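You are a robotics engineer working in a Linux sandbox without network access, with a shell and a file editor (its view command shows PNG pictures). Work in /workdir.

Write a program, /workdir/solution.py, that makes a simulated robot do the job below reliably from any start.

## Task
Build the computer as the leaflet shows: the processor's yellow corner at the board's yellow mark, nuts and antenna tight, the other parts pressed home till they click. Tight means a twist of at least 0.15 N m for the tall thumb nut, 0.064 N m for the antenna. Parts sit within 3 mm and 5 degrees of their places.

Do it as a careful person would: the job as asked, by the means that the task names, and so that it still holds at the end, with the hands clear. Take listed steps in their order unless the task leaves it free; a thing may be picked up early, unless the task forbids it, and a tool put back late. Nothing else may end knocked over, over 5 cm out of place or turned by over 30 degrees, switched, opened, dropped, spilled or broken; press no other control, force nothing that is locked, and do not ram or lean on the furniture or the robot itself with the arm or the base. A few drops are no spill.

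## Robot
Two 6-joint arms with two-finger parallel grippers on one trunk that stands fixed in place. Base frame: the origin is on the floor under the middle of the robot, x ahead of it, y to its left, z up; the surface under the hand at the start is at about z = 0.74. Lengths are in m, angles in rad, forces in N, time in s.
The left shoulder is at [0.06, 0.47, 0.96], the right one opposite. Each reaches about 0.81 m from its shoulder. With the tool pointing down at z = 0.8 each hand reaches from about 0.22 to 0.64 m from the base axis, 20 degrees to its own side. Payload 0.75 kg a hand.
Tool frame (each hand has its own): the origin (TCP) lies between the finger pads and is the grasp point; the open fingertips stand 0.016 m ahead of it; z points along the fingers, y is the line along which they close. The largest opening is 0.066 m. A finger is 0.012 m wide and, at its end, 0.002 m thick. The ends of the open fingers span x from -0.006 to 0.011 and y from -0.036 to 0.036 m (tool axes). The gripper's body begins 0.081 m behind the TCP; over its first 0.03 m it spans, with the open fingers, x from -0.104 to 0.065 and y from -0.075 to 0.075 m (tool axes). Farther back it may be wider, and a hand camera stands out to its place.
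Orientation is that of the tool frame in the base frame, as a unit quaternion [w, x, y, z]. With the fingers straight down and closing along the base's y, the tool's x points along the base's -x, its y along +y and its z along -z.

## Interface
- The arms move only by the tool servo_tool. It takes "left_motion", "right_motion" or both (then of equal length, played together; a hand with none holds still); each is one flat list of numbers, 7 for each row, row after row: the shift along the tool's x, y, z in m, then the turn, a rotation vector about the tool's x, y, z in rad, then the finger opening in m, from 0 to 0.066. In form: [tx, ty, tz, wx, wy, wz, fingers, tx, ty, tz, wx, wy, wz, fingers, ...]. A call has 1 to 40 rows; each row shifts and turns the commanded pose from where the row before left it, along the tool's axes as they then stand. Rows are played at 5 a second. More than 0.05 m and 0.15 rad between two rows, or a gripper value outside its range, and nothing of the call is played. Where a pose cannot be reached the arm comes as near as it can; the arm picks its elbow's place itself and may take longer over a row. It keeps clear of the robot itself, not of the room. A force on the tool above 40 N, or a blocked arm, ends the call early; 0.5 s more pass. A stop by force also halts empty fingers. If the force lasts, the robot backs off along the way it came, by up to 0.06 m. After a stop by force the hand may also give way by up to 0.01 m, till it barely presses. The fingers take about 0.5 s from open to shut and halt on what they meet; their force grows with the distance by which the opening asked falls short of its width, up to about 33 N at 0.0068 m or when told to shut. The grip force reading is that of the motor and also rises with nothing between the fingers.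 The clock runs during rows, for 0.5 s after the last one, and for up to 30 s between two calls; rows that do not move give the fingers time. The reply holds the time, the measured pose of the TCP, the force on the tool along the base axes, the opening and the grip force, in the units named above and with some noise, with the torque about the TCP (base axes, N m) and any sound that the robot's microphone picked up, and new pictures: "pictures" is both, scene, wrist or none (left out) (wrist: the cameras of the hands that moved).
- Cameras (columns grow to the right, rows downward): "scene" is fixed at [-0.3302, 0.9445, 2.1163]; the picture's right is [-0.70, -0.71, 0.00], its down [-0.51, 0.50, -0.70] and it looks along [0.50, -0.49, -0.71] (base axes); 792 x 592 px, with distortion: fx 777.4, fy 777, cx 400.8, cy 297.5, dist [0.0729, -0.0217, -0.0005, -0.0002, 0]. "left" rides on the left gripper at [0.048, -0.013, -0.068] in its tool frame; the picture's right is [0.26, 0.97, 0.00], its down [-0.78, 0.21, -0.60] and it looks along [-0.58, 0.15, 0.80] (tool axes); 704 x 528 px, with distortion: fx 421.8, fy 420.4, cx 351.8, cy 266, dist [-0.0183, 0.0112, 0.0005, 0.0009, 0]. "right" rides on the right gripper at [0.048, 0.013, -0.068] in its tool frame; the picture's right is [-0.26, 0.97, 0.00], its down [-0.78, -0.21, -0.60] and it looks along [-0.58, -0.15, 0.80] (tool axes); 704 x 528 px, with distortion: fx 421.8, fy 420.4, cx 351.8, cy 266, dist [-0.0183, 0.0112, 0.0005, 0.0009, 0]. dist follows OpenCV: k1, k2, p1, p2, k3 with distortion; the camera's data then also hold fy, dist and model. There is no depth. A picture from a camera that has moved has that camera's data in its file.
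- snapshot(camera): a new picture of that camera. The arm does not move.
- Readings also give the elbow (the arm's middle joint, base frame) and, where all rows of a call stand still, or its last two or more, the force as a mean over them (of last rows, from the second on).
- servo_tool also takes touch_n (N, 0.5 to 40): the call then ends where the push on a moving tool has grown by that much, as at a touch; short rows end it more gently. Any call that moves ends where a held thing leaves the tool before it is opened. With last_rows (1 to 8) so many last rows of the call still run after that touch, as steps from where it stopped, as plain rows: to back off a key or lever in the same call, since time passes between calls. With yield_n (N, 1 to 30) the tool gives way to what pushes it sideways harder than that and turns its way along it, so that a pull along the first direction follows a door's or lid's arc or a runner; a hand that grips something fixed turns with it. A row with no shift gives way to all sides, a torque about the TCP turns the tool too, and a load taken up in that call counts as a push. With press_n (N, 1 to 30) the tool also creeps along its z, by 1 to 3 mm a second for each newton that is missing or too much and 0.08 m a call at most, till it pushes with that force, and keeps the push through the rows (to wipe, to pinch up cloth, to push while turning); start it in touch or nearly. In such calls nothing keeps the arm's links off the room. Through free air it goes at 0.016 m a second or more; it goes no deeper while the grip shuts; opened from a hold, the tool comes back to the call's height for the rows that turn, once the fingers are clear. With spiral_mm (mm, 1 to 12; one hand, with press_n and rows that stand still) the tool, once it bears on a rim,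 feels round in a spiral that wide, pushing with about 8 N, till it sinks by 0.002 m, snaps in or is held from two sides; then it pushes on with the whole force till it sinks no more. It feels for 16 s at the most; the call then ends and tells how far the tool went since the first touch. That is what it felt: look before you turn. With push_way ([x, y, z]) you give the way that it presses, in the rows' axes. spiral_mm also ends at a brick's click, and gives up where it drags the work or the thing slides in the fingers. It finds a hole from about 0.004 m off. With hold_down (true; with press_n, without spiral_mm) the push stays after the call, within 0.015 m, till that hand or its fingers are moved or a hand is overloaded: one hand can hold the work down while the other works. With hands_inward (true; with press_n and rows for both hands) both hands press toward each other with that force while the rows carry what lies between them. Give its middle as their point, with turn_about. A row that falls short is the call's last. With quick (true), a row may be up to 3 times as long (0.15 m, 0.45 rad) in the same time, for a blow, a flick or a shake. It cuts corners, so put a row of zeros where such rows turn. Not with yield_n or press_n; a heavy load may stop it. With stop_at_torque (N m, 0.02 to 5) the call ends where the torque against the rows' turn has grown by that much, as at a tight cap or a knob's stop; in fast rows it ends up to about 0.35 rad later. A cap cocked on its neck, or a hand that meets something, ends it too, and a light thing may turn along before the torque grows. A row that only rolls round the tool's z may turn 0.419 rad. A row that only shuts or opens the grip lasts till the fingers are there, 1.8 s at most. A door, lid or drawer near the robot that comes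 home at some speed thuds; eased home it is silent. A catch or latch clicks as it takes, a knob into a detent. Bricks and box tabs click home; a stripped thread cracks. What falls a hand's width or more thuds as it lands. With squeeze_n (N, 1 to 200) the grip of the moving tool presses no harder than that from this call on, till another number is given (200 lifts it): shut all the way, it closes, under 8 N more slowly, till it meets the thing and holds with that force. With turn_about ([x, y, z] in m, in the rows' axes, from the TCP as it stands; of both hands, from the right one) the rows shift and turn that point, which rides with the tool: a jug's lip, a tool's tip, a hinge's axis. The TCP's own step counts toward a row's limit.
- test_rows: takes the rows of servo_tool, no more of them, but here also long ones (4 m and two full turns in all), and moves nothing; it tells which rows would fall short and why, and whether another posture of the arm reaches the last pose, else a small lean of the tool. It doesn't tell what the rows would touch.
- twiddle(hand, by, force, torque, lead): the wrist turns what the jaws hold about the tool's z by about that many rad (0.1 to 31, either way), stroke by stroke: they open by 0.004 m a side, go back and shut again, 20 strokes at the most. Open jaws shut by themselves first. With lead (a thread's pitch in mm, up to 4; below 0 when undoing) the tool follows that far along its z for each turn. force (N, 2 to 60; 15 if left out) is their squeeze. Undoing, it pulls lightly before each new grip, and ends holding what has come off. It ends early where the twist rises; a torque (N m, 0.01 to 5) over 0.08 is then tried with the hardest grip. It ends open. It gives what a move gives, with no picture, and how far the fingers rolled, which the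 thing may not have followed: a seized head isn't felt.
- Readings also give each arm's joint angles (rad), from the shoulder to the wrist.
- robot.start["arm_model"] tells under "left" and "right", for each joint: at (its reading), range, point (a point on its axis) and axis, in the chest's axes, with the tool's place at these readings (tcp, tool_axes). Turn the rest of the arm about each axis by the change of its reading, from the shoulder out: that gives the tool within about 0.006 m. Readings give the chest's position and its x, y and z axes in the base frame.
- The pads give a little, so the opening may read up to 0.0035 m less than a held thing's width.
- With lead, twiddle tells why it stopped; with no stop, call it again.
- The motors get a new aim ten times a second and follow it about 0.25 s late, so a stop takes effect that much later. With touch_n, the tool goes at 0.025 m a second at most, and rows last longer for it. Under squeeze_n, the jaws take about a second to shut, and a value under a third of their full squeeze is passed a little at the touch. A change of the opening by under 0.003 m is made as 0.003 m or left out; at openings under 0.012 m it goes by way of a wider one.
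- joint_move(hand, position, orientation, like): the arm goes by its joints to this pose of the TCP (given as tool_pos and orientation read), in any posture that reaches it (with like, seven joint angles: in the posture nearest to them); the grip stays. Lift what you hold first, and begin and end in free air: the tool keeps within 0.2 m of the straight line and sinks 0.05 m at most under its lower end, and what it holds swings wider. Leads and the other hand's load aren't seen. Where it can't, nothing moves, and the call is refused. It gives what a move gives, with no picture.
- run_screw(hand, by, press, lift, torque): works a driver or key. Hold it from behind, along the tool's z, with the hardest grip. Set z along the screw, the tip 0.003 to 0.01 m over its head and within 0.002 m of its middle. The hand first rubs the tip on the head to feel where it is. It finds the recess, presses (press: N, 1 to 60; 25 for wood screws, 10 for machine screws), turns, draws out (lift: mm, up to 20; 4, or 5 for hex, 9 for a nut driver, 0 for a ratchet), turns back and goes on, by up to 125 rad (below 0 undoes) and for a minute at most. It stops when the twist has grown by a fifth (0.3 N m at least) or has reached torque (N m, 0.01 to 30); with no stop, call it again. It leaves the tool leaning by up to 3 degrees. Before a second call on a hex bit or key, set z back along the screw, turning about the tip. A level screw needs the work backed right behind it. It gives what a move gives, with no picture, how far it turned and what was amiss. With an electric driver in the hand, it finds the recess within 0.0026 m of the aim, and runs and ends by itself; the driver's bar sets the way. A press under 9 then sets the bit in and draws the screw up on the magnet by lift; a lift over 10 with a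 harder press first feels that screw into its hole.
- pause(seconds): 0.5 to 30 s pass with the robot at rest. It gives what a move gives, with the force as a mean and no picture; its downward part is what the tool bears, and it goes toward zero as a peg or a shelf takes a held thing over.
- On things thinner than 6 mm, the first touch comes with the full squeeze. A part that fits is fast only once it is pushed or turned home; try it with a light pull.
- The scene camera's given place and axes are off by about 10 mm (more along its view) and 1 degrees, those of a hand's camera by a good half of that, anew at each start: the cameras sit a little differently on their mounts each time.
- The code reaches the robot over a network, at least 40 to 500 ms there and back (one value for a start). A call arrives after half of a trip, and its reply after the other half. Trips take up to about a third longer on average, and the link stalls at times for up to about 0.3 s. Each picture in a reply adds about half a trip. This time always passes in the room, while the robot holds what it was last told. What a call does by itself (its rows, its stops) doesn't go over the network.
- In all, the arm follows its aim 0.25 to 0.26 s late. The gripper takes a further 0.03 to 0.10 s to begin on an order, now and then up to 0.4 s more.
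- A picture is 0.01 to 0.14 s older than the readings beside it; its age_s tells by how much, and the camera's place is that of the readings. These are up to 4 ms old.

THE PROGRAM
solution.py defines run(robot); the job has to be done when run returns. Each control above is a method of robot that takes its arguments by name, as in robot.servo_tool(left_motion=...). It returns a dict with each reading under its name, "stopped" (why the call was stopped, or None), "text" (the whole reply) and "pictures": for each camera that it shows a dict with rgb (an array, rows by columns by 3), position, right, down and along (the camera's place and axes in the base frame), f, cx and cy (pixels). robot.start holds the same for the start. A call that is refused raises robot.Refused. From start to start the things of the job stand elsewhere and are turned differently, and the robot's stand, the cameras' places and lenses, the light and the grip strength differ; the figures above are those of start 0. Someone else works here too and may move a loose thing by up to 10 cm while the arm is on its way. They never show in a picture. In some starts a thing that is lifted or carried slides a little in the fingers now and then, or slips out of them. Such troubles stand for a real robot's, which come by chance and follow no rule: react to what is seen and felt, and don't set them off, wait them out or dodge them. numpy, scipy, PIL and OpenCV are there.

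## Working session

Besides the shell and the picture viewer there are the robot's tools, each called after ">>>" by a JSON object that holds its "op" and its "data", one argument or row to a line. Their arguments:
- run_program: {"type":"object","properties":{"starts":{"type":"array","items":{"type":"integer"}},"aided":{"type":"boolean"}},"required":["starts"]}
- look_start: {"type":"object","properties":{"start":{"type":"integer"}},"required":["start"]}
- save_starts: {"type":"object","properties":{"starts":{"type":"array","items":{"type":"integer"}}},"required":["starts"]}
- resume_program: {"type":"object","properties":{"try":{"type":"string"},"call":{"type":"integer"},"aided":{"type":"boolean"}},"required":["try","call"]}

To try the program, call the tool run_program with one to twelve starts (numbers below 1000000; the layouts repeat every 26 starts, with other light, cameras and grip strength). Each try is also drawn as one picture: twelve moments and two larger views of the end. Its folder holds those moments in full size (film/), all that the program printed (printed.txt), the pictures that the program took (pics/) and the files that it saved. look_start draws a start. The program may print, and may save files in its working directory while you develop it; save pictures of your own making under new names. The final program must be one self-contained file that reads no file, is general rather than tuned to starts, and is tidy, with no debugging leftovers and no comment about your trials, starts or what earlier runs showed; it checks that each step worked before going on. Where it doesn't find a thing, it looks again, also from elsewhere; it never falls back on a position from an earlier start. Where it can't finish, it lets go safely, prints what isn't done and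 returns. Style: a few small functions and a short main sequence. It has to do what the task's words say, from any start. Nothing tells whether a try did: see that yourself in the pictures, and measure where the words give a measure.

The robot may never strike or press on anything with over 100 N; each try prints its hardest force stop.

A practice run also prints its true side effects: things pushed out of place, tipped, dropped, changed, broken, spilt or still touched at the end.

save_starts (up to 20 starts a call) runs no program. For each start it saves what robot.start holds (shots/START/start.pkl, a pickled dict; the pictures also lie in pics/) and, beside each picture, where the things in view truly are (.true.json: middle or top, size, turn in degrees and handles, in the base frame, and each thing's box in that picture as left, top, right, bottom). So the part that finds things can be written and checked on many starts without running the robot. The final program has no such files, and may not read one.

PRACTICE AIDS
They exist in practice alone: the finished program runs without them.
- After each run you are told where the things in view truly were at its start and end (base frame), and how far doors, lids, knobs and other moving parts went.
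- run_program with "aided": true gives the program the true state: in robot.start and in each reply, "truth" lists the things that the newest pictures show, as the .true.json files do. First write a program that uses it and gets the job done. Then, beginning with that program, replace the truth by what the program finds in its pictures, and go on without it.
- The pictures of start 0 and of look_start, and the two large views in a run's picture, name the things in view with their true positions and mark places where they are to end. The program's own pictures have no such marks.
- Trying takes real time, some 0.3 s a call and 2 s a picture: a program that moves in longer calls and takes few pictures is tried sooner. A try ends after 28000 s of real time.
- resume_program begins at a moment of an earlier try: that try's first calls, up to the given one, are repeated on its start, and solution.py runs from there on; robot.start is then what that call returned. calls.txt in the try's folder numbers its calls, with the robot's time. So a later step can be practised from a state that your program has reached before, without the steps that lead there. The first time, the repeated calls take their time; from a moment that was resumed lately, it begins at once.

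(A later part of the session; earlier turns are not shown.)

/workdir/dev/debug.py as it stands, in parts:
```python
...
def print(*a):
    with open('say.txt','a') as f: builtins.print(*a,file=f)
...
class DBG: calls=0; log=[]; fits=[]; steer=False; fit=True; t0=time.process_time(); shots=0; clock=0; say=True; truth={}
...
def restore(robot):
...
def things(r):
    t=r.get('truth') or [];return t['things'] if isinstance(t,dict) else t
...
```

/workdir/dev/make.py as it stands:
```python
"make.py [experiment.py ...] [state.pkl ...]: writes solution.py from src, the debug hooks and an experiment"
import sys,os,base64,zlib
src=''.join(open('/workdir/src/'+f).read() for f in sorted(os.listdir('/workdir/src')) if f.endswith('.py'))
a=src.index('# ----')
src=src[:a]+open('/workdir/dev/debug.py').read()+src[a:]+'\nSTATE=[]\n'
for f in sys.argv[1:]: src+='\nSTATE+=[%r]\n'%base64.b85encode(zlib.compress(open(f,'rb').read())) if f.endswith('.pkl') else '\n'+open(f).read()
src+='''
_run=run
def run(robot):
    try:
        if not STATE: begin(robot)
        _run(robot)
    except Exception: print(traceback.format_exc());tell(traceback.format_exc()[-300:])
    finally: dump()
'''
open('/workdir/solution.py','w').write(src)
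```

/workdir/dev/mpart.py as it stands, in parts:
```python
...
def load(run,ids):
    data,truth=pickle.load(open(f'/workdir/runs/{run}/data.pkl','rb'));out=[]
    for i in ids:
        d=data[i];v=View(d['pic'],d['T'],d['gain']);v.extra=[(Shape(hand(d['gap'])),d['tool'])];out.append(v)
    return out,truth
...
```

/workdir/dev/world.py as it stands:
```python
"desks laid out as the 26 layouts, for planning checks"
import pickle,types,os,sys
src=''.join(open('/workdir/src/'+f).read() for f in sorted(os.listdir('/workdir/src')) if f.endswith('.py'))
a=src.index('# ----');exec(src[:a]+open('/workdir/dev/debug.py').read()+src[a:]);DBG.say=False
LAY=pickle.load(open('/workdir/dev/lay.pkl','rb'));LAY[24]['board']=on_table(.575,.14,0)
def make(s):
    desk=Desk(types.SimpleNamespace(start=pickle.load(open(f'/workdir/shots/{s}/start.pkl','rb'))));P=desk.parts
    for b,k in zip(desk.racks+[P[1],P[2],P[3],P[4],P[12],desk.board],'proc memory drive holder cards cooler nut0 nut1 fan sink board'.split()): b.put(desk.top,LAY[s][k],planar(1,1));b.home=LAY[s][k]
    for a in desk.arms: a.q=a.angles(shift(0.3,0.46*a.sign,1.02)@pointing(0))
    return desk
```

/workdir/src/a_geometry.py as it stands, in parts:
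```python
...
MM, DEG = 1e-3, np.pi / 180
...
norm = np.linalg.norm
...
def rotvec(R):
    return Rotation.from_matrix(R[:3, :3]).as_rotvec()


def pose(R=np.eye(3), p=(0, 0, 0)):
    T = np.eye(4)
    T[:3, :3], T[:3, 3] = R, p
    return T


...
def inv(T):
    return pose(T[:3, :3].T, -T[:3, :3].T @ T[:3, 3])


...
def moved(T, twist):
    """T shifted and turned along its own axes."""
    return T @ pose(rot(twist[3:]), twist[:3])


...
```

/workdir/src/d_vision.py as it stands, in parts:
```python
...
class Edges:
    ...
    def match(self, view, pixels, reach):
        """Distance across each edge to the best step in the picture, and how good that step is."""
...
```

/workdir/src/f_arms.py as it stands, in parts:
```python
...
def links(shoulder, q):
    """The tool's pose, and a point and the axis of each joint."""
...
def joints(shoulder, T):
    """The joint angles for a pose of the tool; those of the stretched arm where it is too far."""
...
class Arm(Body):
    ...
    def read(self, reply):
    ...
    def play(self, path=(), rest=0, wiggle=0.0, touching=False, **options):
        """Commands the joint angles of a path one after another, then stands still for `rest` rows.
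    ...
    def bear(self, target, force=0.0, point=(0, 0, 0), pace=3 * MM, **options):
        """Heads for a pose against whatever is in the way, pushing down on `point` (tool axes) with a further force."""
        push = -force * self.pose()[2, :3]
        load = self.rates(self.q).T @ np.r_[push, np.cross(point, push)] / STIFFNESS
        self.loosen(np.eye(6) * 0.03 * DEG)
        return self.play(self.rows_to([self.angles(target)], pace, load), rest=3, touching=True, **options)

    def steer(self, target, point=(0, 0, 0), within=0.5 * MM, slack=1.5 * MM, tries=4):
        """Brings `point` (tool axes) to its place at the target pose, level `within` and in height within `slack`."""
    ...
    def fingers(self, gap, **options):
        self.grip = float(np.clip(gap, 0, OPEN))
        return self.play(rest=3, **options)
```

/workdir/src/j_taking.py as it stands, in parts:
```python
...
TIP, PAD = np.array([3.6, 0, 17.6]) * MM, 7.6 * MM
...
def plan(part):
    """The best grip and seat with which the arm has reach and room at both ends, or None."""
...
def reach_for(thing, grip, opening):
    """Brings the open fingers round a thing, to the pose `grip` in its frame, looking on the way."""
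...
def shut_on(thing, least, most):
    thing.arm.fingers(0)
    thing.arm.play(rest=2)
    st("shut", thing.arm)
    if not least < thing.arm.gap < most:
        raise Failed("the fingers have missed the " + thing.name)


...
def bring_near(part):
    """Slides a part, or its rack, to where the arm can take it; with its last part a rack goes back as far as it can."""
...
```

```bash
cd /workdir && cat > dev/tau.py <<'EOF'
"tau.py RUN:START from to side : joint torques (from the wrench) beside believed lag"
import sys,glob
exec(open('/workdir/dev/world.py').read())
import builtins
D=pickle.load(open(glob.glob('/workdir/runs/%03d_start%s'%tuple([int(sys.argv[1].split(':')[0]),sys.argv[1].split(':')[1]]))[0]+'/log.pkl','rb'))['log'];s=sys.argv[4];k=int(s=='right')
sh=np.array([.06,-.47 if k else .47,.96]);desk=make(0);arm=desk.arms[k]
for l in D:
    if int(sys.argv[2])<=l['n']<=int(sys.argv[3]):
        r=l['r'];q=l['q'][k];T,P,A=links(arm.shoulder,q);F,M=np.array(r[s+'_ft_force']),np.array(r[s+'_torque'])
        tau=np.cross(A,T[:3,3]-P)@F+A@M;m=np.reshape(l['args'].get(s+'_motion',[]),(-1,7))
        builtins.print(l['n'],r['clock'],len(m),'q',q,'tau',tau.round(2),'lag',(l['lag'][k]*1e3).round(),'p',np.array(r[s+'_tool_pos'])*1e3,'F',F,(r['stopped'] or '')[:20])
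EOF
python3 dev/tau.py 037:75 984 994 right; python3 dev/tau.py 037:75 1053 1057 right; python3 dev/tau.py 037:75 1071 1082 right; python3 dev/tau.py 036:46 870 905 right | tail -22
```

```text
984 2086.9 3 q [ 0.025  1.017  0.887  0.815  0.954 -1.344] tau [ 3.07  1.09  3.77 -0.47  3.32 -0.07] lag [ -0.   4.   3.   8.  -1. -10.] p [ 699.3 -335.3  825.4] F [-19.4   0.9   2.1] 
985 2088.6 3 q [ 0.025  1.018  0.886  0.815  0.953 -1.349] tau [ 2.33  0.53  2.12 -0.33  1.86 -0.03] lag [-1.  5. -1. -1.  1.  5.] p [ 699.7 -335.4  825.5] F [-11.2   1.6   1.4] 
986 2089.8 2 q [ 0.025  1.018  0.886  0.815  0.954 -1.349] tau [ 1.78 -0.63  1.22 -0.17  1.55 -0.04] lag [-1.  4. -0. -1.  0.  5.] p [ 699.7 -335.4  825.5] F [-9.6  1.   2.9] 
987 2092.7 10 q [ 0.024  1.014  0.88   0.796  0.977 -1.321] tau [-0.73  5.83  1.6  -0.68 -1.6   0.07] lag [  0.   8.   5.  18. -23. -23.] p [ 696.6 -336.2  827.1] F [  9.2   1.1 -11.3] 
988 2095.3 9 q [ 0.024  1.011  0.872  0.782  1.015 -1.295] tau [-4.28  8.89 -0.92 -1.11 -6.11 -0.  ] lag [  1. -51.   6.  16. -33. -24.] p [ 691.5 -335.5  829.8] F [ 34.2   0.7 -21.3] 
989 2098.5 9 q [ 0.025  1.008  0.871  0.777  1.018 -1.286] tau [-1.96  5.18  0.12 -0.62 -2.62  0.01] lag [   1. -106.   -5.    7.    1.    0.] p [ 691.4 -335.1  831.4] F [ 16.7   0.2 -11.3] 
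990 2100.6 9 q [ 0.026  1.007  0.873  0.777  1.009 -1.29 ] tau [ 0.96  1.26  1.46 -0.06  0.82  0.07] lag [   2. -158.  -11.   10.    8.   11.] p [ 692.7 -335.2  831.8] F [-5.   0.7 -1.2] stopped in row 7 (ri
991 2103.3 40 q [ 0.024  1.001  0.827  0.728  1.144 -1.18 ] tau [-1.02 -0.21 -1.57  0.23 -1.52  0.04] lag [   1.    6.   46.   49. -135. -110.] p [ 677.2 -333.9  843. ] F [ 9.4  0.2 -1.1] stopped in row 8 (ri
992 2112.5 40 q [ 0.273  0.719  0.895  0.632  1.221 -0.92 ] tau [-3.2   1.88 -3.21 -0.17 -4.38  0.02] lag [-249.  282.  -68.   97.  -77. -260.] p [ 611.7 -200.3  979.1] F [24.1  5.7 -2. ] 
993 2121.4 40 q [ 0.848  0.578  1.164  0.511  0.866 -0.709] tau [-1.98  2.34 -3.29  0.1  -3.42  0.08] lag [-824.  423. -337.  217.  277. -471.] p [410.4  39.9 974.7] F [15.6 16.8 -2.9] 
994 2128.5 31 q [ 1.018  0.665  1.398  0.67   0.492 -0.885] tau [-0.19 -0.37 -0.57  0.02 -0.04 -0.02] lag [-994.  336. -571.   58.  652. -295.] p [333.9  85.5 869.3] F [1.4 1.4 0.8] 
1053 2240.3 3 q [ 0.082  1.07   0.787  0.62   1.112 -1.346] tau [-0.72 -3.22 -2.5   0.26 -0.91 -0.02] lag [ 1.  5. -2. -3.  2.  4.] p [ 672.6 -315.2  802.5] F [5.5 0.  4.2] 
1054 2241.6 2 q [ 0.082  1.07   0.787  0.62   1.112 -1.346] tau [-0.45 -2.68 -1.93  0.16 -0.55 -0.02] lag [ 1.  5. -2. -3.  2.  4.] p [ 672.6 -315.2  802.5] F [3.9 0.  3.8] 
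1055 2244.2 9 q [ 0.082  1.059  0.775  0.611  1.152 -1.325] tau [ 0.19  4.62  2.49 -0.65  0.07  0.  ] lag [  1.  16.  11.   6. -37. -17.] p [ 669.5 -315.   811.8] F [-0.8  0.3 -7.6] 
1056 2246.8 8 q [ 0.082  0.997  0.791  0.604  1.162 -1.307] tau [-1.49  2.18 -1.05 -0.23 -2.59  0.  ] lag [  1.  15. -11.   7. -17. -18.] p [ 671.7 -315.5  843.9] F [12.7  1.  -6.3] 
1057 2255.8 40 q [ 0.951  0.668  1.08   0.339  0.948 -0.564] tau [-1.64  0.7  -4.05  0.02 -3.56  0.01] lag [-868.  296. -307.  263.  226. -739.] p [373.7  62.5 935. ] F [13.5 17.4 -1.6] 
1071 2282.7 3 q [ 1.134  0.778  1.267  0.386  0.609 -0.532] tau [0.48 0.08 1.1  0.06 0.87 0.05] lag [ 1.  4.  4.  1. -8. 10.] p [281.9 107.6 826.1] F [-2.2 -3.7  1.1] 
1072 2285.1 8 q [ 1.136  0.783  1.267  0.386  0.602 -0.534] tau [ 0.73 -3.19  1.19  0.03  1.72 -0.02] lag [-2. -0. -1. -1.  8.  2.] p [281.9 108.2 823.7] F [ -5.8 -12.    8.3] 
1073 2286.1 1 q [ 1.136  0.783  1.267  0.386  0.602 -0.534] tau [ 0.36 -2.89  1.4  -0.01  1.66  0.03] lag [-0. 20.  2. -1. -4.  4.] p [281.9 108.2 823.7] F [ -5.5 -12.5   7.7] 
1074 2304.3 10 q [ 1.149  0.776  1.308  0.372  0.524 -0.518] tau [ -4.18 -10.26  -7.8   -0.27  -2.85  -0.23] lag [-14.  27. -39.  13.  74. -12.] p [280.2 109.5 819.2] F [ 9.3  4.6 15.2] 
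1075 2305.4 1 q [ 1.149  0.776  1.308  0.37   0.524 -0.517] tau [-4.62 -8.97 -6.82 -0.42 -2.53 -0.23] lag [-14.  27. -40.  15.  74. -13.] p [280.1 109.5 819.2] F [ 9.7  3.5 13.4] 
1076 2308.6 6 q [ 1.14   0.774  1.333  0.44   0.489 -0.579] tau [ -4.59 -10.99  -6.82  -0.42  -2.08  -0.28] lag [ -5.  29. -65. -55. 109.  49.] p [281.8 108.6 816.7] F [ 7.9 -1.1 18.1] 
1077 2310.9 7 q [ 1.145  0.763  1.367  0.445  0.435 -0.586] tau [-5.59 -8.43 -4.96 -0.55 -1.63 -0.2 ] lag [-14.  42. -65.  -4. 116.  11.] p [282.  107.9 816.3] F [ 8.9 -3.2 14.4] 
1078 2312.4 3 q [ 1.162  0.767  1.368  0.443  0.435 -0.576] tau [-2.87 -3.52 -2.24 -0.23 -0.84 -0.06] lag [-23.  12. -36.  -2.  55.  -3.] p [272.2 110.6 813.4] F [ 4.8 -1.   5.8] 
1079 2314.5 6 q [ 1.196  0.683  1.401  0.37   0.475 -0.483] tau [-0.13  2.69 -0.34 -0.06 -0.85 -0.04] lag [-56.  96. -70.  71.  14. -96.] p [252.5 109.5 846.6] F [ 2.7  7.6 -6.2] 
1080 2315.5 1 q [ 1.196  0.68   1.402  0.372  0.477 -0.483] tau [-0.51  2.98  0.1  -0.18 -0.71 -0.06] lag [  0. -24.  -2.  -3.  -1.   0.] p [252.1 109.4 847.6] F [ 2.9  6.3 -6.5] 
1081 2319.6 0 q [ 1.197  0.678  1.402  0.372  0.476 -0.483] tau [ 0.01  1.95 -0.51 -0.01 -0.77 -0.02] lag [ -0. -21.  -2.  -3.  -1.   0.] p [251.8 109.9 849.2] F [ 2.1  6.6 -4.7] 
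1082 2321.0 0 q [ 1.197  0.677  1.402  0.372  0.476 -0.483] tau [-0.43  2.53 -0.14 -0.12 -0.7  -0.05] lag [ -0. -20.  -2.  -3.  -1.   0.] p [251.8 110.1 849.9] F [ 2.8  6.3 -5.6] 
884 1620.5 4 q [ 1.06   0.629  1.466  0.012  1.041 -2.541] tau [ 0.38 -0.61 -1.51  0.28 -0.69  0.13] lag [-0.  1. -1. -0.  2.  3.] p [295.6 -45.7 817.7] F [1.4 4.7 0.4] 
885 1621.8 3 q [ 1.06   0.629  1.466  0.01   1.041 -2.546] tau [-0.12 -0.9  -1.23  0.07 -0.48  0.07] lag [-0.  1. -2.  2.  2.  8.] p [295.7 -45.8 817.6] F [1.5 2.5 1.2] 
886 1624.0 8 q [ 1.059  0.522  1.398  0.012  1.22  -2.562] tau [ 0.34  2.92  1.81  0.1  -0.11 -0.01] lag [   1.  108.   66.    0. -177.   24.] p [294.7 -47.7 888.1] F [-1.  -0.4 -6.5] 
887 1624.8 1 q [ 1.059  0.52   1.397  0.012  1.221 -2.562] tau [-0.03  3.1   1.54 -0.02 -0.4   0.02] lag [  0. -24.  -0.   1.  -1.   0.] p [295.  -47.6 889.2] F [ 0.3  0.5 -7.1] 
888 1630.5 22 q [ 0.3    0.835  0.949  0.45   1.178 -1.241] tau [ 0.19 -2.86 -2.39  0.5  -0.72 -0.01] lag [  759.  -339.   448.  -437.    43. -1321.] p [ 604.8 -217.5  875. ] F [4.3 2.1 4.6] 
889 1631.3 1 q [ 0.301  0.835  0.954  0.45   1.174 -1.241] tau [-0.43 -2.44 -1.99  0.23 -0.55  0.01] lag [-1.  5. -4.  1.  3.  0.] p [ 604.3 -217.6  873.7] F [3.9 0.8 4.1] 
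890 1632.8 4 q [ 0.301  0.867  1.051  0.459  1.038 -1.288] tau [-0.63 -2.77 -2.19  0.27 -0.58  0.01] lag [  -2.  -27. -100.   -8.  140.   47.] p [ 603.2 -221.6  827.2] F [3.9 0.4 4.3] 
891 1633.6 1 q [ 0.302  0.869  1.051  0.459  1.038 -1.288] tau [-0.4  -2.28 -1.56  0.27 -0.26  0.04] lag [ 0.  4.  1.  1. -0.  0.] p [ 602.7 -221.4  826.2] F [2.1 0.1 3.8] 
892 1635.1 3 q [ 0.306  0.888  1.028  0.443  1.054 -1.265] tau [ 1.27  1.96  4.91 -0.46  3.41  0.02] lag [ -4. -16.  24.  17. -17. -23.] p [ 602.5 -220.5  820.6] F [-18.2  -5.8   0.8] 
893 1636.3 3 q [ 0.306  0.888  1.02   0.443  1.059 -1.267] tau [ 1.48  1.75  4.82 -0.28  3.44  0.07] lag [ 1.  5.  7. -1. -5.  2.] p [ 603.6 -220.   823. ] F [-18.6  -5.5   1.1] 
894 1638.0 5 q [ 0.306  0.933  1.022  0.452  1.02  -1.292] tau [ 0.58 -0.17  2.19 -0.17  2.18  0.01] lag [  1. -40.  -4. -10.  40.  25.] p [ 604.2 -220.4  797.3] F [-9.8 -3.6  3.6] 
895 1639.1 3 q [ 0.306  0.934  1.033  0.456  1.005 -1.304] tau [-0.61 -2.29 -2.66  0.29 -1.22 -0.01] lag [ 0.  4. -9. -3. 15. 12.] p [ 604.  -220.2  794.3] F [7.3 2.  2.2] 
896 1640.3 3 q [ 0.307  0.934  1.027  0.452  1.017 -1.286] tau [ 0.24  0.53  2.15 -0.15  1.72  0.07] lag [  0.   5.   7.   5. -13. -18.] p [ 603.  -220.2  795.4] F [-8.2 -3.3  1.7] 
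897 1641.5 3 q [ 0.308  0.934  1.021  0.452  1.019 -1.293] tau [ 0.54  0.48  2.06 -0.14  1.81  0.03] lag [ 0.  5.  5. -1. -1.  7.] p [ 604.3 -219.4  797.3] F [-7.6 -2.7  1.9] 
898 1642.7 3 q [ 0.308  0.934  1.021  0.45   1.019 -1.293] tau [ 0.46 -0.48  0.61  0.1   0.92  0.01] lag [ 0.  5. -1.  2.  0.  0.] p [ 604.3 -219.5  797.1] F [-3.6 -1.   2.2] 
899 1644.2 3 q [ 0.31   0.934  1.021  0.452  1.016 -1.304] tau [ 0.85 -0.76  0.87 -0.04  1.01 -0.03] lag [-2.  5.  1. -2.  2. 11.] p [ 604.2 -218.3  797. ] F [-6.5 -1.3  2.8] 
900 1645.2 2 q [ 0.31   0.934  1.021  0.452  1.016 -1.306] tau [ 0.97 -0.88  0.74 -0.06  0.96 -0.07] lag [-2.  5.  1. -2.  2. 13.] p [ 604.2 -218.3  797. ] F [-6.2 -1.   2.9] 
901 1647.2 7 q [ 0.327  0.862  1.165  0.468  0.921 -1.288] tau [-2.15 -1.07 -5.11  0.1  -3.66 -0.11] lag [ -19.   77. -143.  -18.   97.   -5.] p [ 587.8 -215.3  797.1] F [19.9  5.2 -3.6] 
902 1648.8 5 q [ 0.328  0.861  1.167  0.468  0.919 -1.288] tau [-1.31  1.18 -1.06 -0.19 -1.32  0.  ] lag [  4. -29.   9.   3.   4.  10.] p [ 587.8 -215.   797.3] F [ 7.8  1.2 -4. ] 
903 1650.2 3 q [ 0.328  0.861  1.166  0.469  0.92  -1.295] tau [-1.    1.42  0.24 -0.42 -0.46 -0.03] lag [ -0. -25.   0.   0.   2.   7.] p [ 587.7 -214.6  797.7] F [ 2.7 -0.6 -3.1] 
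904 1652.0 6 q [ 0.329  0.765  1.154  0.438  1.021 -1.239] tau [ 0.2   3.63  2.22 -0.33  0.18  0.03] lag [ -1.  72.  13.  31. -99. -49.] p [ 583.9 -214.8  852.5] F [-1.3  0.  -6.5] 
905 1652.8 1 q [ 0.329  0.764  1.153  0.438  1.023 -1.239] tau [-0.21  3.59  1.63 -0.39 -0.32  0.01] lag [  0. -25.  -1.  -1.  -1.   0.] p [ 584.  -215.2  853.1] F [ 1.2  0.4 -6.9] 
```

View /workdir/dev/s.png

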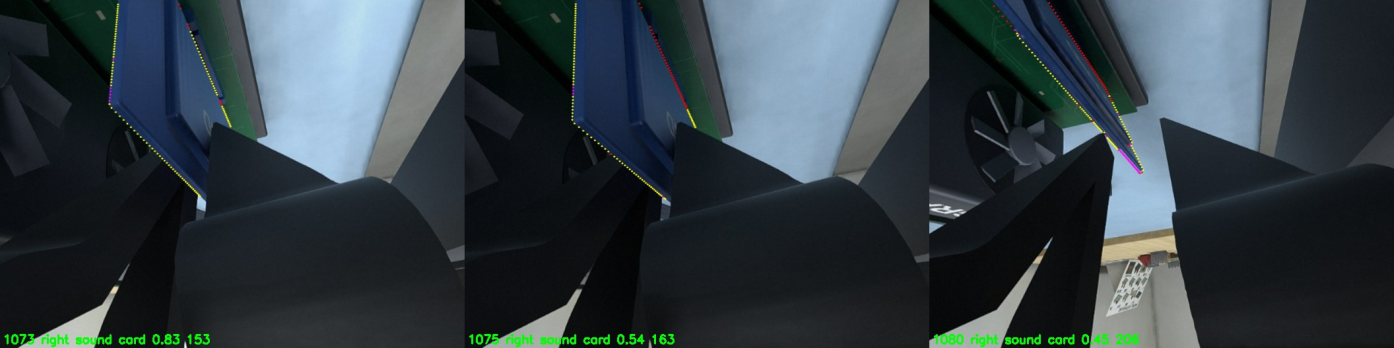

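```bash
cd /workdir && cat > dev/sp.py <<'EOF'
"what a press_n call does to the commanded pose"
import sys,glob
exec(open('/workdir/dev/world.py').read())
import builtins
desk=make(0)
def aim_after(D,i,k,s,A):
    for r in np.reshape(D[i]['args'].get(s+'_motion',[]),(-1,7)): A=moved(A,r[:6])
    return A
for d in sorted(glob.glob('/workdir/runs/03[0-9]_start*')):
    try: D=pickle.load(open(d+'/log.pkl','rb'))['log']
    except Exception: continue
    for i,l in enumerate(D):
        if 'press_n' not in l['args']: continue
        s='left' if 'left_motion' in l['args'] else 'right';k=int(s=='right');arm=desk.arms[k];FK=lambda q:links(arm.shoulder,q)[0]
        rows=np.eye(4);ok=False
        for j in range(i+1,min(i+14,len(D))):
            if s+'_motion' not in D[j]['args']: continue
            if D[j]['r']['stopped'] or 'press_n' in D[j]['args']: break
            rows=aim_after(D,j,k,s,rows)
            if D[j]['r'][s+'_tool_pos'][2]-l['r'][s+'_tool_pos'][2]>0.018 and D[j]['args'].get('pictures'): ok=True;break
        if not ok: continue
        A1=FK(D[j]['q'][k]+np.array([0,-.024,0,0,0,0]))@inv(rows);Q0,Q1=FK(D[i-1]['q'][k]),FK(l['q'][k])
        A0=FK(D[i-1]['q'][k]+D[i-1]['lag'][k])
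        f=lambda A,B:np.r_[(A-B)[:3,3]*1e3,rotvec(A@inv(B))/DEG].round(1)
        dq=(joints(arm.shoulder,A1)-l['q'][k])*1e3
        builtins.print(d[-11:],l['n'],'A0-Q0',f(A0,Q0)[:3],'Q1-Q0',f(Q1,Q0),'A1-A0',f(A1,A0),'A1-Q1',f(A1,Q1),'t',round(l['r']['clock']-D[i-1]['r']['clock']))
EOF
python3 dev/sp.py; grep -h "haul" runs/036_start46/say.txt runs/039_start33/say.txt | tail -22; grep -c press_n runs/035*/say.txt
```

```text
034_start36 766 A0-Q0 [ -2.   -3.4 -12.7] Q1-Q0 [-1.2 -1.1 -6.2  0.5 -0.3 -0. ] A1-A0 [ 0.  -0.1  3.1  0.9 -0.5  0.3] A1-Q1 [-0.8 -2.4 -3.4 -0.5  0.2  0. ] t 6
034_start41 723 A0-Q0 [ -3.   -2.4 -10.7] Q1-Q0 [ -0.9  -0.8 -21.    0.4  -0.1   0.4] A1-A0 [  2.4   0.9 -12.1   1.2  -1.    0.3] A1-Q1 [ 0.3 -0.7 -1.9  0.  -0.1 -0.3] t 6
035_start29 465 A0-Q0 [-2.3  2.6 -8.2] Q1-Q0 [ 0.9  1.9 -2.1  0.  -0.4  0.4] A1-A0 [ 1.8  0.2  4.9 -1.7 -1.   0.3] A1-Q1 [-1.4  0.9 -1.2 -0.5  0.1 -0.1] t 14
035_start29 1124 A0-Q0 [ -0.9  -4.2 -12.8] Q1-Q0 [-3.1  1.7 -5.3 -0.3 -1.2 -0.9] A1-A0 [-21.    3.7 -11.7  -0.3  -0.2   0.2] A1-Q1 [-18.7  -2.2 -19.2  -1.4   1.6   0.7] t 18
035_start31 1009 A0-Q0 [  0.2  -2.3 -11.7] Q1-Q0 [ 0.5  0.1 -2.8  0.1  0.1  0.2] A1-A0 [-0.6 -0.1  5.4  0.8 -0.1  0.6] A1-Q1 [-0.9 -2.5 -3.6 -0.1  0.1  0.2] t 10
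035_start33 707 A0-Q0 [ -2.5  -3.3 -11.9] Q1-Q0 [-0.7 -1.2 -7.3  0.3 -0.2 -0. ] A1-A0 [ 1.   0.7  2.6  1.2 -0.8  0.1] A1-Q1 [-0.8 -1.4 -2.  -0.   0.1 -0.1] t 7
035_start35 409 A0-Q0 [-3.3  1.3 -8.6] Q1-Q0 [-0.2  0.6 -1.2 -0.  -0.6  0.3] A1-A0 [ 1.4  0.2  4.  -0.7 -1.2  0.7] A1-Q1 [-1.8  0.9 -3.5  0.1  0.3 -0. ] t 6
035_start35 456 A0-Q0 [ -1.5   2.3 -11.8] Q1-Q0 [ 0.1 -0.4 -6.   0.7  0.2 -0.1] A1-A0 [-0.5 -1.7  1.6  0.3 -0.   0.1] A1-Q1 [-2.1  1.1 -4.2  0.3  0.5 -0. ] t 6
035_start35 577 A0-Q0 [ -1.8   2.8 -12.3] Q1-Q0 [-0.2  0.  -4.7 -0.3 -0.4 -0.1] A1-A0 [ 0.9 -0.3  1.3 -0.7 -0.8  0.4] A1-Q1 [-0.7  2.4 -6.4  0.6  0.2  0.2] t 8
035_start38 437 A0-Q0 [-1.6  1.6 -8.6] Q1-Q0 [ 0.6 -0.5 -0.3 -0.1 -0.3 -1.1] A1-A0 [-1.4  2.3 -8.   0.4  0.3  0.2] A1-Q1 [ -3.6   4.4 -16.3   1.    1.2   1.2] t 18
035_start39 842 A0-Q0 [ -2.7  -2.6 -11.7] Q1-Q0 [-0.6  0.4 -6.7 -0.3  0.2  0.1] A1-A0 [ 0.3  0.1  1.7  0.1 -0.   0.3] A1-Q1 [-1.7 -2.9 -3.3 -0.3  0.2 -0.1] t 4
035_start40 639 A0-Q0 [-0.3 -2.2  9. ] Q1-Q0 [ 1.3 -0.6 -1.8 -0.5 -1.   0.1] A1-A0 [  0.6   1.3 -16.1   0.2  -0.3   0.4] A1-Q1 [-1.  -0.3 -5.3 -0.1  0.3  0.1] t 6
035_start46 380 A0-Q0 [-2.7  2.4 -8.9] Q1-Q0 [-0.2  0.  -0.8 -0.2 -0.1  0.1] A1-A0 [ 1.8 -0.7  4.8 -0.9 -0.3  0.7] A1-Q1 [-0.7  1.6 -3.3  0.3  0.3  0.2] t 11
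035_start50 538 A0-Q0 [-1.   1.2 -8.7] Q1-Q0 [ 0.  -0.  -2.6  0.1 -0.1  0.5] A1-A0 [-4.   3.2 -5.4  0.6  0.5  0.3] A1-Q1 [ -5.1   4.4 -11.6   0.8   1.1  -0.2] t 17
035_start50 582 A0-Q0 [ -1.1   1.8 -10.1] Q1-Q0 [ 0.1 -0.1 -4.2  0.3  0.3 -0.1] A1-A0 [ 0.   0.3  1.6 -0.  -0.   0.3] A1-Q1 [-1.2  2.2 -4.3  0.4  0.2  0.1] t 6
035_start50 795 A0-Q0 [ -1.5  -2.6 -11.7] Q1-Q0 [-0.3 -0.4 -6.8 -0.1 -0.2 -0.1] A1-A0 [-0.6  0.4  1.3  0.5 -0.4  0.4] A1-Q1 [-1.9 -1.8 -3.6 -0.3  0.3  0.3] t 6
035_start67 772 A0-Q0 [-1.  -0.6 -8.9] Q1-Q0 [  0.1   0.9 -10.5   0.4  -0.2   0.2] A1-A0 [-0.2 -0.  -2.2  0.4 -0.2  0.2] A1-Q1 [-1.3 -1.5 -0.5 -0.2  0.3 -0.2] t 17
036_start46 561 A0-Q0 [ -1.7   0.7 -10. ] Q1-Q0 [ 0.1 -0.3 -6.   0.  -0.1  0.1] A1-A0 [-1.2  1.4 -0.8 -0.2 -0.2  0.2] A1-Q1 [-2.9  2.4 -4.8  0.4  0.5 -0.1] t 8
037_start75 1074 A0-Q0 [ -0.6  -2.7 -12.8] Q1-Q0 [-1.7  1.3 -4.5  1.4 -1.7 -1.1] A1-A0 [-18.7  -1.7 -18.5  -0.4  -0.1   0.1] A1-Q1 [-17.6  -5.7 -26.8  -2.8   2.2   0.9] t 18
038_start39 1089 A0-Q0 [ -0.5  -2.9 -12.8] Q1-Q0 [ 0.3  0.9 -4.4  0.8 -0.  -0.3] A1-A0 [ -3.3  -6.3 -18.8  -0.7   0.7   0.2] A1-Q1 [ -4.1 -10.1 -27.2  -2.7   1.    0.5] t 18
haul # 351 p [625.5 433.  792.5] lag [ -0. -40. -10.  -0.   6.   5.] F [-0.9 -1.  -6.5] gap 19.9
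haul # 460 p [741.4 500.7 772.7] lag [  0. -37.   3.  -5.   1.  11.] F [24.5  3.8 -8.7] gap 54.7
haul # 500 p [444.6 303.6 796.5] lag [  1. -38.  -2.   2.   3.  -1.] F [ 6.  -2.4 -6.6] gap 5.9
haul # 542 p [432.5 380.5 797.9] lag [ -1. -32.  -3.   1.  -2.  -1.] F [ 1.8 -1.4 -8.3] gap 5.9
haul # 585 p [439.9 267.8 795.8] lag [  0. -39.   1.   2.  -1.   7.] F [-1.6  0.3 -8.5] gap 5.9
haul # 620 p [430.2 342.8 795.8] lag [  3. -36.  -7.  -1.   5.   7.] F [ 3.  -1.4 -7.9] gap 5.9
haul # 658 p [ 495.6 -155.7  855.6] lag [ -0. -33.  -5.   4.  -0.  -1.] F [-0.2 -1.1 -7. ] gap 7.0
haul # 697 p [ 500.7 -204.2  854.2] lag [ -1. -33. -11.  -3.   0.  -2.] F [ 0.4  0.4 -7.9] gap 7.0
haul # 740 p [ 372.9 -108.   807.5] lag [  0. -34.  -0.  -6.   1.  16.] F [ 0.   0.2 -7.9] gap 7.8
haul # 776 p [ 528.2 -311.9  776.1] lag [ -7. -43.   7.   6.  -6. -12.] F [-1.1 -0.9 -7.4] gap 21.1
haul # 820 p [ 329.9 -149.9  824.4] lag [ -0. -29.  -6.  -5.   6.  11.] F [ 0.  -0.4 -7.3] gap 12.5
haul # 921 p [ 638.8 -215.4  820.2] lag [  1. -48.  -2.   4.  -2.  10.] F [  6.5   2.7 -10.6] gap 26.8
haul # 963 p [ 589.5 -204.4  806.3] lag [  1. -40.  -3.  -4.  -0.   7.] F [ 5.9  1.8 -6.5] gap 7.0
haul # 857 p [ 617.9 -287.9  793.7] lag [  3. -24.  -4.   1.   8.  13.] F [23.7  7.9 -2.9] gap 7.1
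haul # 858 p [ 606.9 -281.5  793.6] lag [  1. -26.  -1.   4.   8.  18.] F [22.1  6.7 -3.9] gap 7.1
haul # 859 p [ 596.1 -278.2  793.3] lag [ -1. -25.  -6.   5.   9.  12.] F [23.7  8.6 -4.1] gap 7.1
haul # 860 p [ 587.6 -275.2  793.5] lag [ -0. -26.  -6.   5.  12.  14.] F [16.9  6.5 -5.8] gap 7.1
haul # 861 p [ 577.7 -271.   793.8] lag [  0. -29.  -4.   5.  11.  15.] F [17.9  8.1 -6.3] gap 7.1
haul # 878 p [ 611.1 -284.4  823. ] lag [  0. -45.  -4.   7.  -0.   5.] F [  6.    0.8 -10.2] gap 26.6
haul # 922 p [ 574.1 -277.1  794.6] lag [-3.  9. -9. -1.  2. -1.] F [-12.7  -2.3   1.5] gap 7.1
haul # 923 p [ 591.7 -280.6  795.2] lag [-5.  7. -7.  1.  3. -3.] F [-16.6  -3.3   1.2] gap 7.1
haul # 943 p [ 604.5 -287.1  810.8] lag [  1. -32.  -7.  -3.   0.  11.] F [13.   1.2 -5.2] gap 7.1
runs/035_start29/say.txt:3
runs/035_start31/say.txt:1
runs/035_start33/say.txt:1
runs/035_start34/say.txt:1
runs/035_start35/say.txt:3
runs/035_start38/say.txt:1
runs/035_start39/say.txt:1
runs/035_start40/say.txt:1
runs/035_start46/say.txt:2
runs/035_start50/say.txt:5
runs/035_start67/say.txt:1
runs/035_start75/say.txt:1
```

```bash
cd /workdir && cat > dev/xc.py <<'EOF'
def tq(tag,arm,r):
    T,P,A=links(arm.shoulder,arm.q);F,M=np.array(r[arm.name+'_ft_force']),np.array(r[arm.name+'_torque'])
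    print(tag,'#',DBG.calls,'q',arm.q,'lag',(arm.lag*1e3).round(),'tau',(np.cross(A,T[:3,3]-P)@F+A@M).round(1),'F',F,'z',round(T[2,3]*1e3,1),r['stopped'],
      [(x['name'][:5],np.round(np.array(x['centre'])*1e3),x['tilt']) for x in things(r) if 'card' in x['name']])
def ramp(arm,n,step):
    z0=arm.pose()[2,3]
    for k in range(n):
        r=arm.play([arm.q+arm.lag+np.array([0,step,0,0,0,0])],rest=3,touching=True,**({'pictures':'wrist'} if k%3==2 else {}));tq('ramp',arm,r)
        if r['stopped'] or arm.pose()[2,3]-z0>0.012: break
def run(robot):
    desk=restore(robot);arm=desk.right;part=desk.parts[14]
    bring_near(part);grip,part.seat=plan(part)
    reach_for(part,grip,part.width+.018)
    print('empty');ramp(arm,14,-.008)
    arm.steer(part.pose()@grip,TIP,.8*MM,.7*MM);shut_on(part,0,1)
    print('loaded');ramp(arm,24,-.008)
    arm.bear(arm.pose());arm.fingers(.04)
EOF
python3 dev/make.py dev/xc.py runs/035_start75/k46.pkl
```

```text
(no output)
```

>>> {"op": "resume_program", "data": {
  "try": "035_start75",
  "call": 46,
  "aided": true
}}

```text
start 75: the program ran to its end; ended at 224 s after 58 calls; force stops 0; side effects: none; picture: runs/040_start75/film.png
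truly, at the start (base frame, m): processor middle [0.645, 0.254, 0.759], turned -107.0 degrees; cooler middle [0.646, 0.342, 0.754], turned -92.0 degrees; tall thumb nut middle [0.663, 0.45, 0.76], turned -61.0 degrees; tall thumb nut middle [0.541, 0.41, 0.76], turned -104.0 degrees; cooler fan middle [0.75, 0.356, 0.748], turned -86.0 degrees; red memory stick middle [0.453, 0.308, 0.763], turned -79.0 degrees; white memory stick middle [0.445, 0.345, 0.763], turned -79.0 degrees; white memory stick middle [0.46, 0.27, 0.763], turned -79.0 degrees; red memory stick middle [0.467, 0.233, 0.763], turned -79.0 degrees; graphics card middle [0.756, -0.311, 0.782], turned -89.0 degrees; sound card middle [0.706, -0.312, 0.773], turned -89.0 degrees; teal drive middle [0.548, -0.235, 0.794], turned -88.0 degrees; teal drive middle [0.55, -0.283, 0.794], turned -88.0 degrees; purple heat sink middle [0.433, -0.245, 0.748], turned -99.0 degrees; yellow flash stick middle [0.326, -0.117, 0.77], turned -73.0 degrees; antenna middle [0.343, -0.175, 0.801], turned -73.0 degrees
truly, at the end (base frame, m): processor middle [0.645, 0.254, 0.759], turned -107.0 degrees; cooler middle [0.646, 0.342, 0.754], turned -92.0 degrees; tall thumb nut middle [0.663, 0.45, 0.76], turned -61.0 degrees; tall thumb nut middle [0.541, 0.41, 0.76], turned -104.0 degrees; cooler fan middle [0.75, 0.356, 0.748], turned -86.0 degrees; red memory stick middle [0.453, 0.308, 0.763], turned -79.0 degrees; white memory stick middle [0.445, 0.345, 0.763], turned -79.0 degrees; white memory stick middle [0.46, 0.27, 0.763], turned -79.0 degrees; red memory stick middle [0.467, 0.233, 0.763], turned -79.0 degrees; graphics card middle [0.699, -0.32, 0.782], turned -119.0 degrees; sound card middle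 [0.655, -0.296, 0.773], turned -119.0 degrees; teal drive middle [0.548, -0.235, 0.794], turned -88.0 degrees; teal drive middle [0.55, -0.283, 0.794], turned -88.0 degrees; yellow flash stick middle [0.326, -0.117, 0.77], turned -73.0 degrees; antenna middle [0.343, -0.175, 0.801], turned -73.0 degrees; card holder middle [0.687, -0.313, 0.753], turned -119.0 degrees
calls 104 pictures 10 clock 223.9 cpu 3
```

```bash
cd /workdir; grep -v "fit " runs/040_start75/say.txt | cut -c1-260
```

```text
   . move card rack 3.295 [ -0.   -9.9  50.5  35.2 -35.2  84.9] -25.0 [-60.   1.   0.   0.   0. -30.]
   . right travel [ 0.699 -0.324  0.864] spare 0.007 1
   . at grip [-0.7 -0.3  0.3 -0.   0.1 -0.1]
shut # 58 p [ 699.7 -322.7  794.1] lag [ -0.   5.  -1.  -3.  -1. -12.] F [ 4.9 -1.5  3.1] gap 7.1
haul # 59 p [ 683.3 -319.9  794.5] lag [  5. -30.   9.  -2.   0.  -1.] F [24.2 -0.7 -5.3] gap 7.1
haul # 60 p [ 661.3 -312.1  794.7] lag [  6. -27.  -2. -13.   4.  15.] F [20.  -1.  -5.1] gap 7.1
   . slid card rack [-0.3 -0.2 -1.5  0.1  0.1 -0.2] from home [-60.4   1.   -1.5   0.1   0.1 -30.2]
   . right travel [ 0.685 -0.333  0.862] spare 0.0039 2
   . at grip [ 1.8  0.1  0.6 -0.   0.2  0.1]
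empty
ramp # 79 q [-0.037  0.998  1.082  1.25   0.883 -1.756] lag [-0. -3. -1.  2.  1.  0.] tau [ 0.5  0.8  0.4 -0.1  0.1 -0. ] F [ 0.   0.8 -1.2] z 821.9 False [('graph', array([ 695., -319.,  782.]), 0), ('sound', array([ 651., -294.,  773.]), 0)]
ramp # 80 q [-0.037  0.998  1.082  1.255  0.883 -1.765] lag [ -0. -11.  -1.  -3.   1.   9.] tau [-1.   0.3 -0.8  0.1 -1.  -0.1] F [ 5.6 -0.6 -1.7] z 822.6 False [('graph', array([ 695., -319.,  782.]), 0), ('sound', array([ 651., -294.,  773.]), 0)]
ramp # 81 q [-0.037  0.997  1.082  1.253  0.883 -1.759] lag [ -0. -18.  -2.  -1.   0.   3.] tau [ 0.3  1.6  1.4 -0.4  0.1  0. ] F [-3.2  0.2 -2. ] z 822.8 False [('graph', array([ 695., -319.,  782.]), 0), ('sound', array([ 651., -294.,  773.]), 0)]
ramp # 82 q [-0.037  0.997  1.079  1.248  0.885 -1.756] lag [ -0. -25.   1.   4.  -1.   0.] tau [ 0.7  3.   1.5 -0.4 -0.1  0. ] F [ 0.6  1.3 -4.8] z 823.7 False [('graph', array([ 695., -319.,  782.]), 0), ('sound', array([ 651., -294.,  773.]), 0)]
ramp # 83 q [-0.037  0.996  1.079  1.25   0.885 -1.758] lag [  0. -33.   2.   2.  -1.   2.] tau [-0.1  3.   1.3 -0.6 -0.4 -0. ] F [ 2.   0.1 -5.1] z 824.5 False [('graph', array([ 695., -319.,  782.]), 0), ('sound', array([ 651., -294.,  773.]), 0)]
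ramp # 84 q [-0.037  0.994  1.077  1.246  0.886 -1.754] lag [ -0. -39.   3.   6.  -2.  -2.] tau [-0.1  3.9  2.1 -0.7 -0.5  0. ] F [ 0.2  0.2 -6.4] z 825.6 False [('graph', array([ 695., -319.,  782.]), 0), ('sound', array([ 651., -294.,  773.]), 0)]
ramp # 85 q [-0.037  0.985  1.076  1.251  0.886 -1.761] lag [ -0. -38.   5.   1.  -2.   5.] tau [-2.3  2.6 -0.8 -0.1 -2.4 -0. ] F [13.  -1.1 -6.7] z 832.5 False [('graph', array([ 695., -319.,  782.]), 0), ('sound', array([ 651., -294.,  773.]), 0)]
ramp # 86 q [-0.037  0.982  1.072  1.244  0.888 -1.751] lag [ -0. -43.   9.   8.  -4.  -5.] tau [ 0.4  4.6  2.6 -0.9 -0.4  0. ] F [-0.2  0.9 -7.4] z 835.2 False [('graph', array([ 695., -319.,  782.]), 0), ('sound', array([ 651., -294.,  773.]), 0)]
shut # 92 p [ 685.7 -331.4  811. ] lag [ 1.  4.  1. -8.  1. 15.] F [-1.  -2.   4.5] gap 26.6
loaded
ramp # 93 q [-0.035  0.994  1.09   1.26   0.876 -1.759] lag [ 1. -4.  0. -8.  1.  8.] tau [-0.5 -1.1 -0.8  0.4  0.   0. ] F [ 0.9 -0.8  1.5] z 823.0 False [('graph', array([ 695., -318.,  782.]), 0), ('sound', array([ 651., -294.,  773.]), 0)]
ramp # 94 q [-0.035  0.993  1.091  1.26   0.876 -1.763] lag [  1. -12.  -1.  -8.   1.  12.] tau [-2.4 -1.3 -2.8  0.7 -1.8  0.1] F [13.  -1.8 -0.2] z 823.0 False [('graph', array([ 695., -318.,  782.]), 0), ('sound', array([ 651., -294.,  773.]), 0)]
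ramp # 95 q [-0.034  0.993  1.091  1.258  0.876 -1.759] lag [  1. -19.  -1.  -6.   1.   8.] tau [-0.4  1.4  0.1  0.1 -0.6  0. ] F [ 3.7  0.1 -3.3] z 823.1 False [('graph', array([ 695., -318.,  782.]), 0), ('sound', array([ 651., -294.,  773.]), 0)]
ramp # 96 q [-0.034  0.992  1.091  1.257  0.876 -1.759] lag [  0. -27.  -1.  -5.   1.   8.] tau [-2.2  1.4 -1.9  0.4 -2.4 -0. ] F [15.4 -0.8 -5.5] z 823.2 False [('graph', array([ 695., -318.,  782.]), 0), ('sound', array([ 651., -294.,  773.]), 0)]
ramp # 97 q [-0.033  0.988  1.1    1.265  0.872 -1.777] lag [ -0. -31. -10. -13.   4.  26.] tau [-3.5  2.7 -1.9  0.1 -3.4 -0. ] F [19.8 -1.9 -8.3] z 823.4 False [('graph', array([ 694., -318.,  782.]), 1), ('sound', array([ 651., -294.,  773.]), 0)]
ramp # 98 q [-0.033  0.986  1.101  1.26   0.873 -1.768] lag [ -0. -37. -11.  -8.   4.  17.] tau [-0.7  4.6  1.9 -0.6 -1.   0.1] F [ 3.3 -0.1 -8. ] z 823.6 False [('graph', array([ 694., -318.,  782.]), 0), ('sound', array([ 650., -294.,  773.]), 0)]
ramp # 99 q [-0.034  0.985  1.098  1.25   0.874 -1.758] lag [ -0. -44.  -8.   2.   3.   7.] tau [-0.6  5.5  2.7 -1.  -0.8  0.1] F [ 2.  -0.3 -9.1] z 824.2 False [('graph', array([ 694., -319.,  783.]), 0), ('sound', array([ 650., -294.,  773.]), 0)]
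ramp # 100 q [-0.034  0.984  1.097  1.244  0.874 -1.758] lag [ -0. -51.  -6.   8.   2.   7.] tau [-0.2  6.6  3.8 -1.3 -0.4  0.1] F [ -0.8  -0.3 -10.3] z 824.6 False [('graph', array([ 694., -319.,  783.]), 1), ('sound', array([ 650., -295.,  773.]), 0)]
ramp # 101 q [-0.033  0.983  1.091  1.243  0.88  -1.758] lag [ -0. -57.  -0.   9.  -3.   7.] tau [-0.9  6.7  2.8 -1.  -1.3  0.1] F [  5.3  -0.2 -11.7] z 827.6 False [('graph', array([ 694., -318.,  786.]), 1), ('sound', array([ 650., -295.,  773.]), 0)]
ramp # 102 q [-0.033  0.969  1.092  1.244  0.875 -1.758] lag [ -1. -52.  -2.   8.   2.   7.] tau [-3.1  6.   0.  -0.5 -3.3 -0. ] F [ 19.4  -1.5 -13. ] z 835.5 False [('graph', array([ 697., -318.,  794.]), 1), ('sound', array([ 652., -295.,  773.]), 0)]
calls 104 pictures 10 clock 223.9 cpu 3
```

```bash
cd /workdir && cat > /tmp/r.py <<'EOF'
import glob,re,numpy as np,collections
np.set_printoptions(precision=1,suppress=True,linewidth=200)
R=collections.defaultdict(list)
for f in sorted(glob.glob('/workdir/runs/03[4-9]_start*/say.txt')):
    L=open(f).read().split('\n')
    for i,l in enumerate(L):
        m=re.match(r'== kept \d+ placed (\w+)',l)
        if m and L[i-1].startswith('  >'):
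            v=np.array(re.findall(r'\[([^\]]*)\]',L[i-1])[1].split(),float);R[m[1]].append((np.linalg.norm(v[:2]),v[2],np.linalg.norm(v[3:5]),abs(v[5]),f[14:25]))
for k,v in R.items():
    a=np.array([x[:4] for x in v]);print(k,len(v),'med',np.median(a,0),'max',a.max(0),'min z',a[:,1].min(),[x[4] for x in v if x[0]>2 or x[1]>2 or x[2]>3.5])
EOF
python3 /tmp/r.py
```

```text
processor 16 med [1.  1.  1.  0.3] max [1.5 1.5 1.7 1.8] min z 0.2 []
cooler 16 med [1.3 0.1 0.5 0.2] max [2.  0.3 1.1 0.8] min z -0.1 []
thumb 30 med [0.7 0.9 0.2 0.1] max [1.3 1.4 4.1 0.9] min z -1.3 ['035_start31']
fan 15 med [ 1.  -0.4  0.1  0.6] max [1.5 0.4 1.  0.9] min z -0.7 []
white 30 med [ 0.5 -0.6  0.5  0.4] max [0.8 0.2 2.7 0.6] min z -1.4 []
red 30 med [ 0.6 -0.9  0.8  0.4] max [1.4 1.1 3.2 0.6] min z -3.0 []
drive 30 med [0.3 0.1 0.2 0.2] max [1.1 0.7 0.7 0.6] min z -0.6 []
flash 14 med [ 0.6 -0.3  0.4  0.8] max [1.1 0.4 2.2 1.2] min z -1.1 []
heat 15 med [0.4 0.2 0.5 0.1] max [1.2 0.4 3.9 0.4] min z -0.4 ['035_start75']
antenna 15 med [ 0.5 -0.2  0.5  0.1] max [1.3 1.2 8.1 0.1] min z -1.5 ['034_start41']
graphics 17 med [0.7 0.1 0.5 0.4] max [1.6 1.1 1.6 1.6] min z -1.0 []
sound 13 med [0.7 0.  1.9 0.6] max [ 1.9  0.9 19.   2.1] min z -3.9 ['035_start46', '037_start75']
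```

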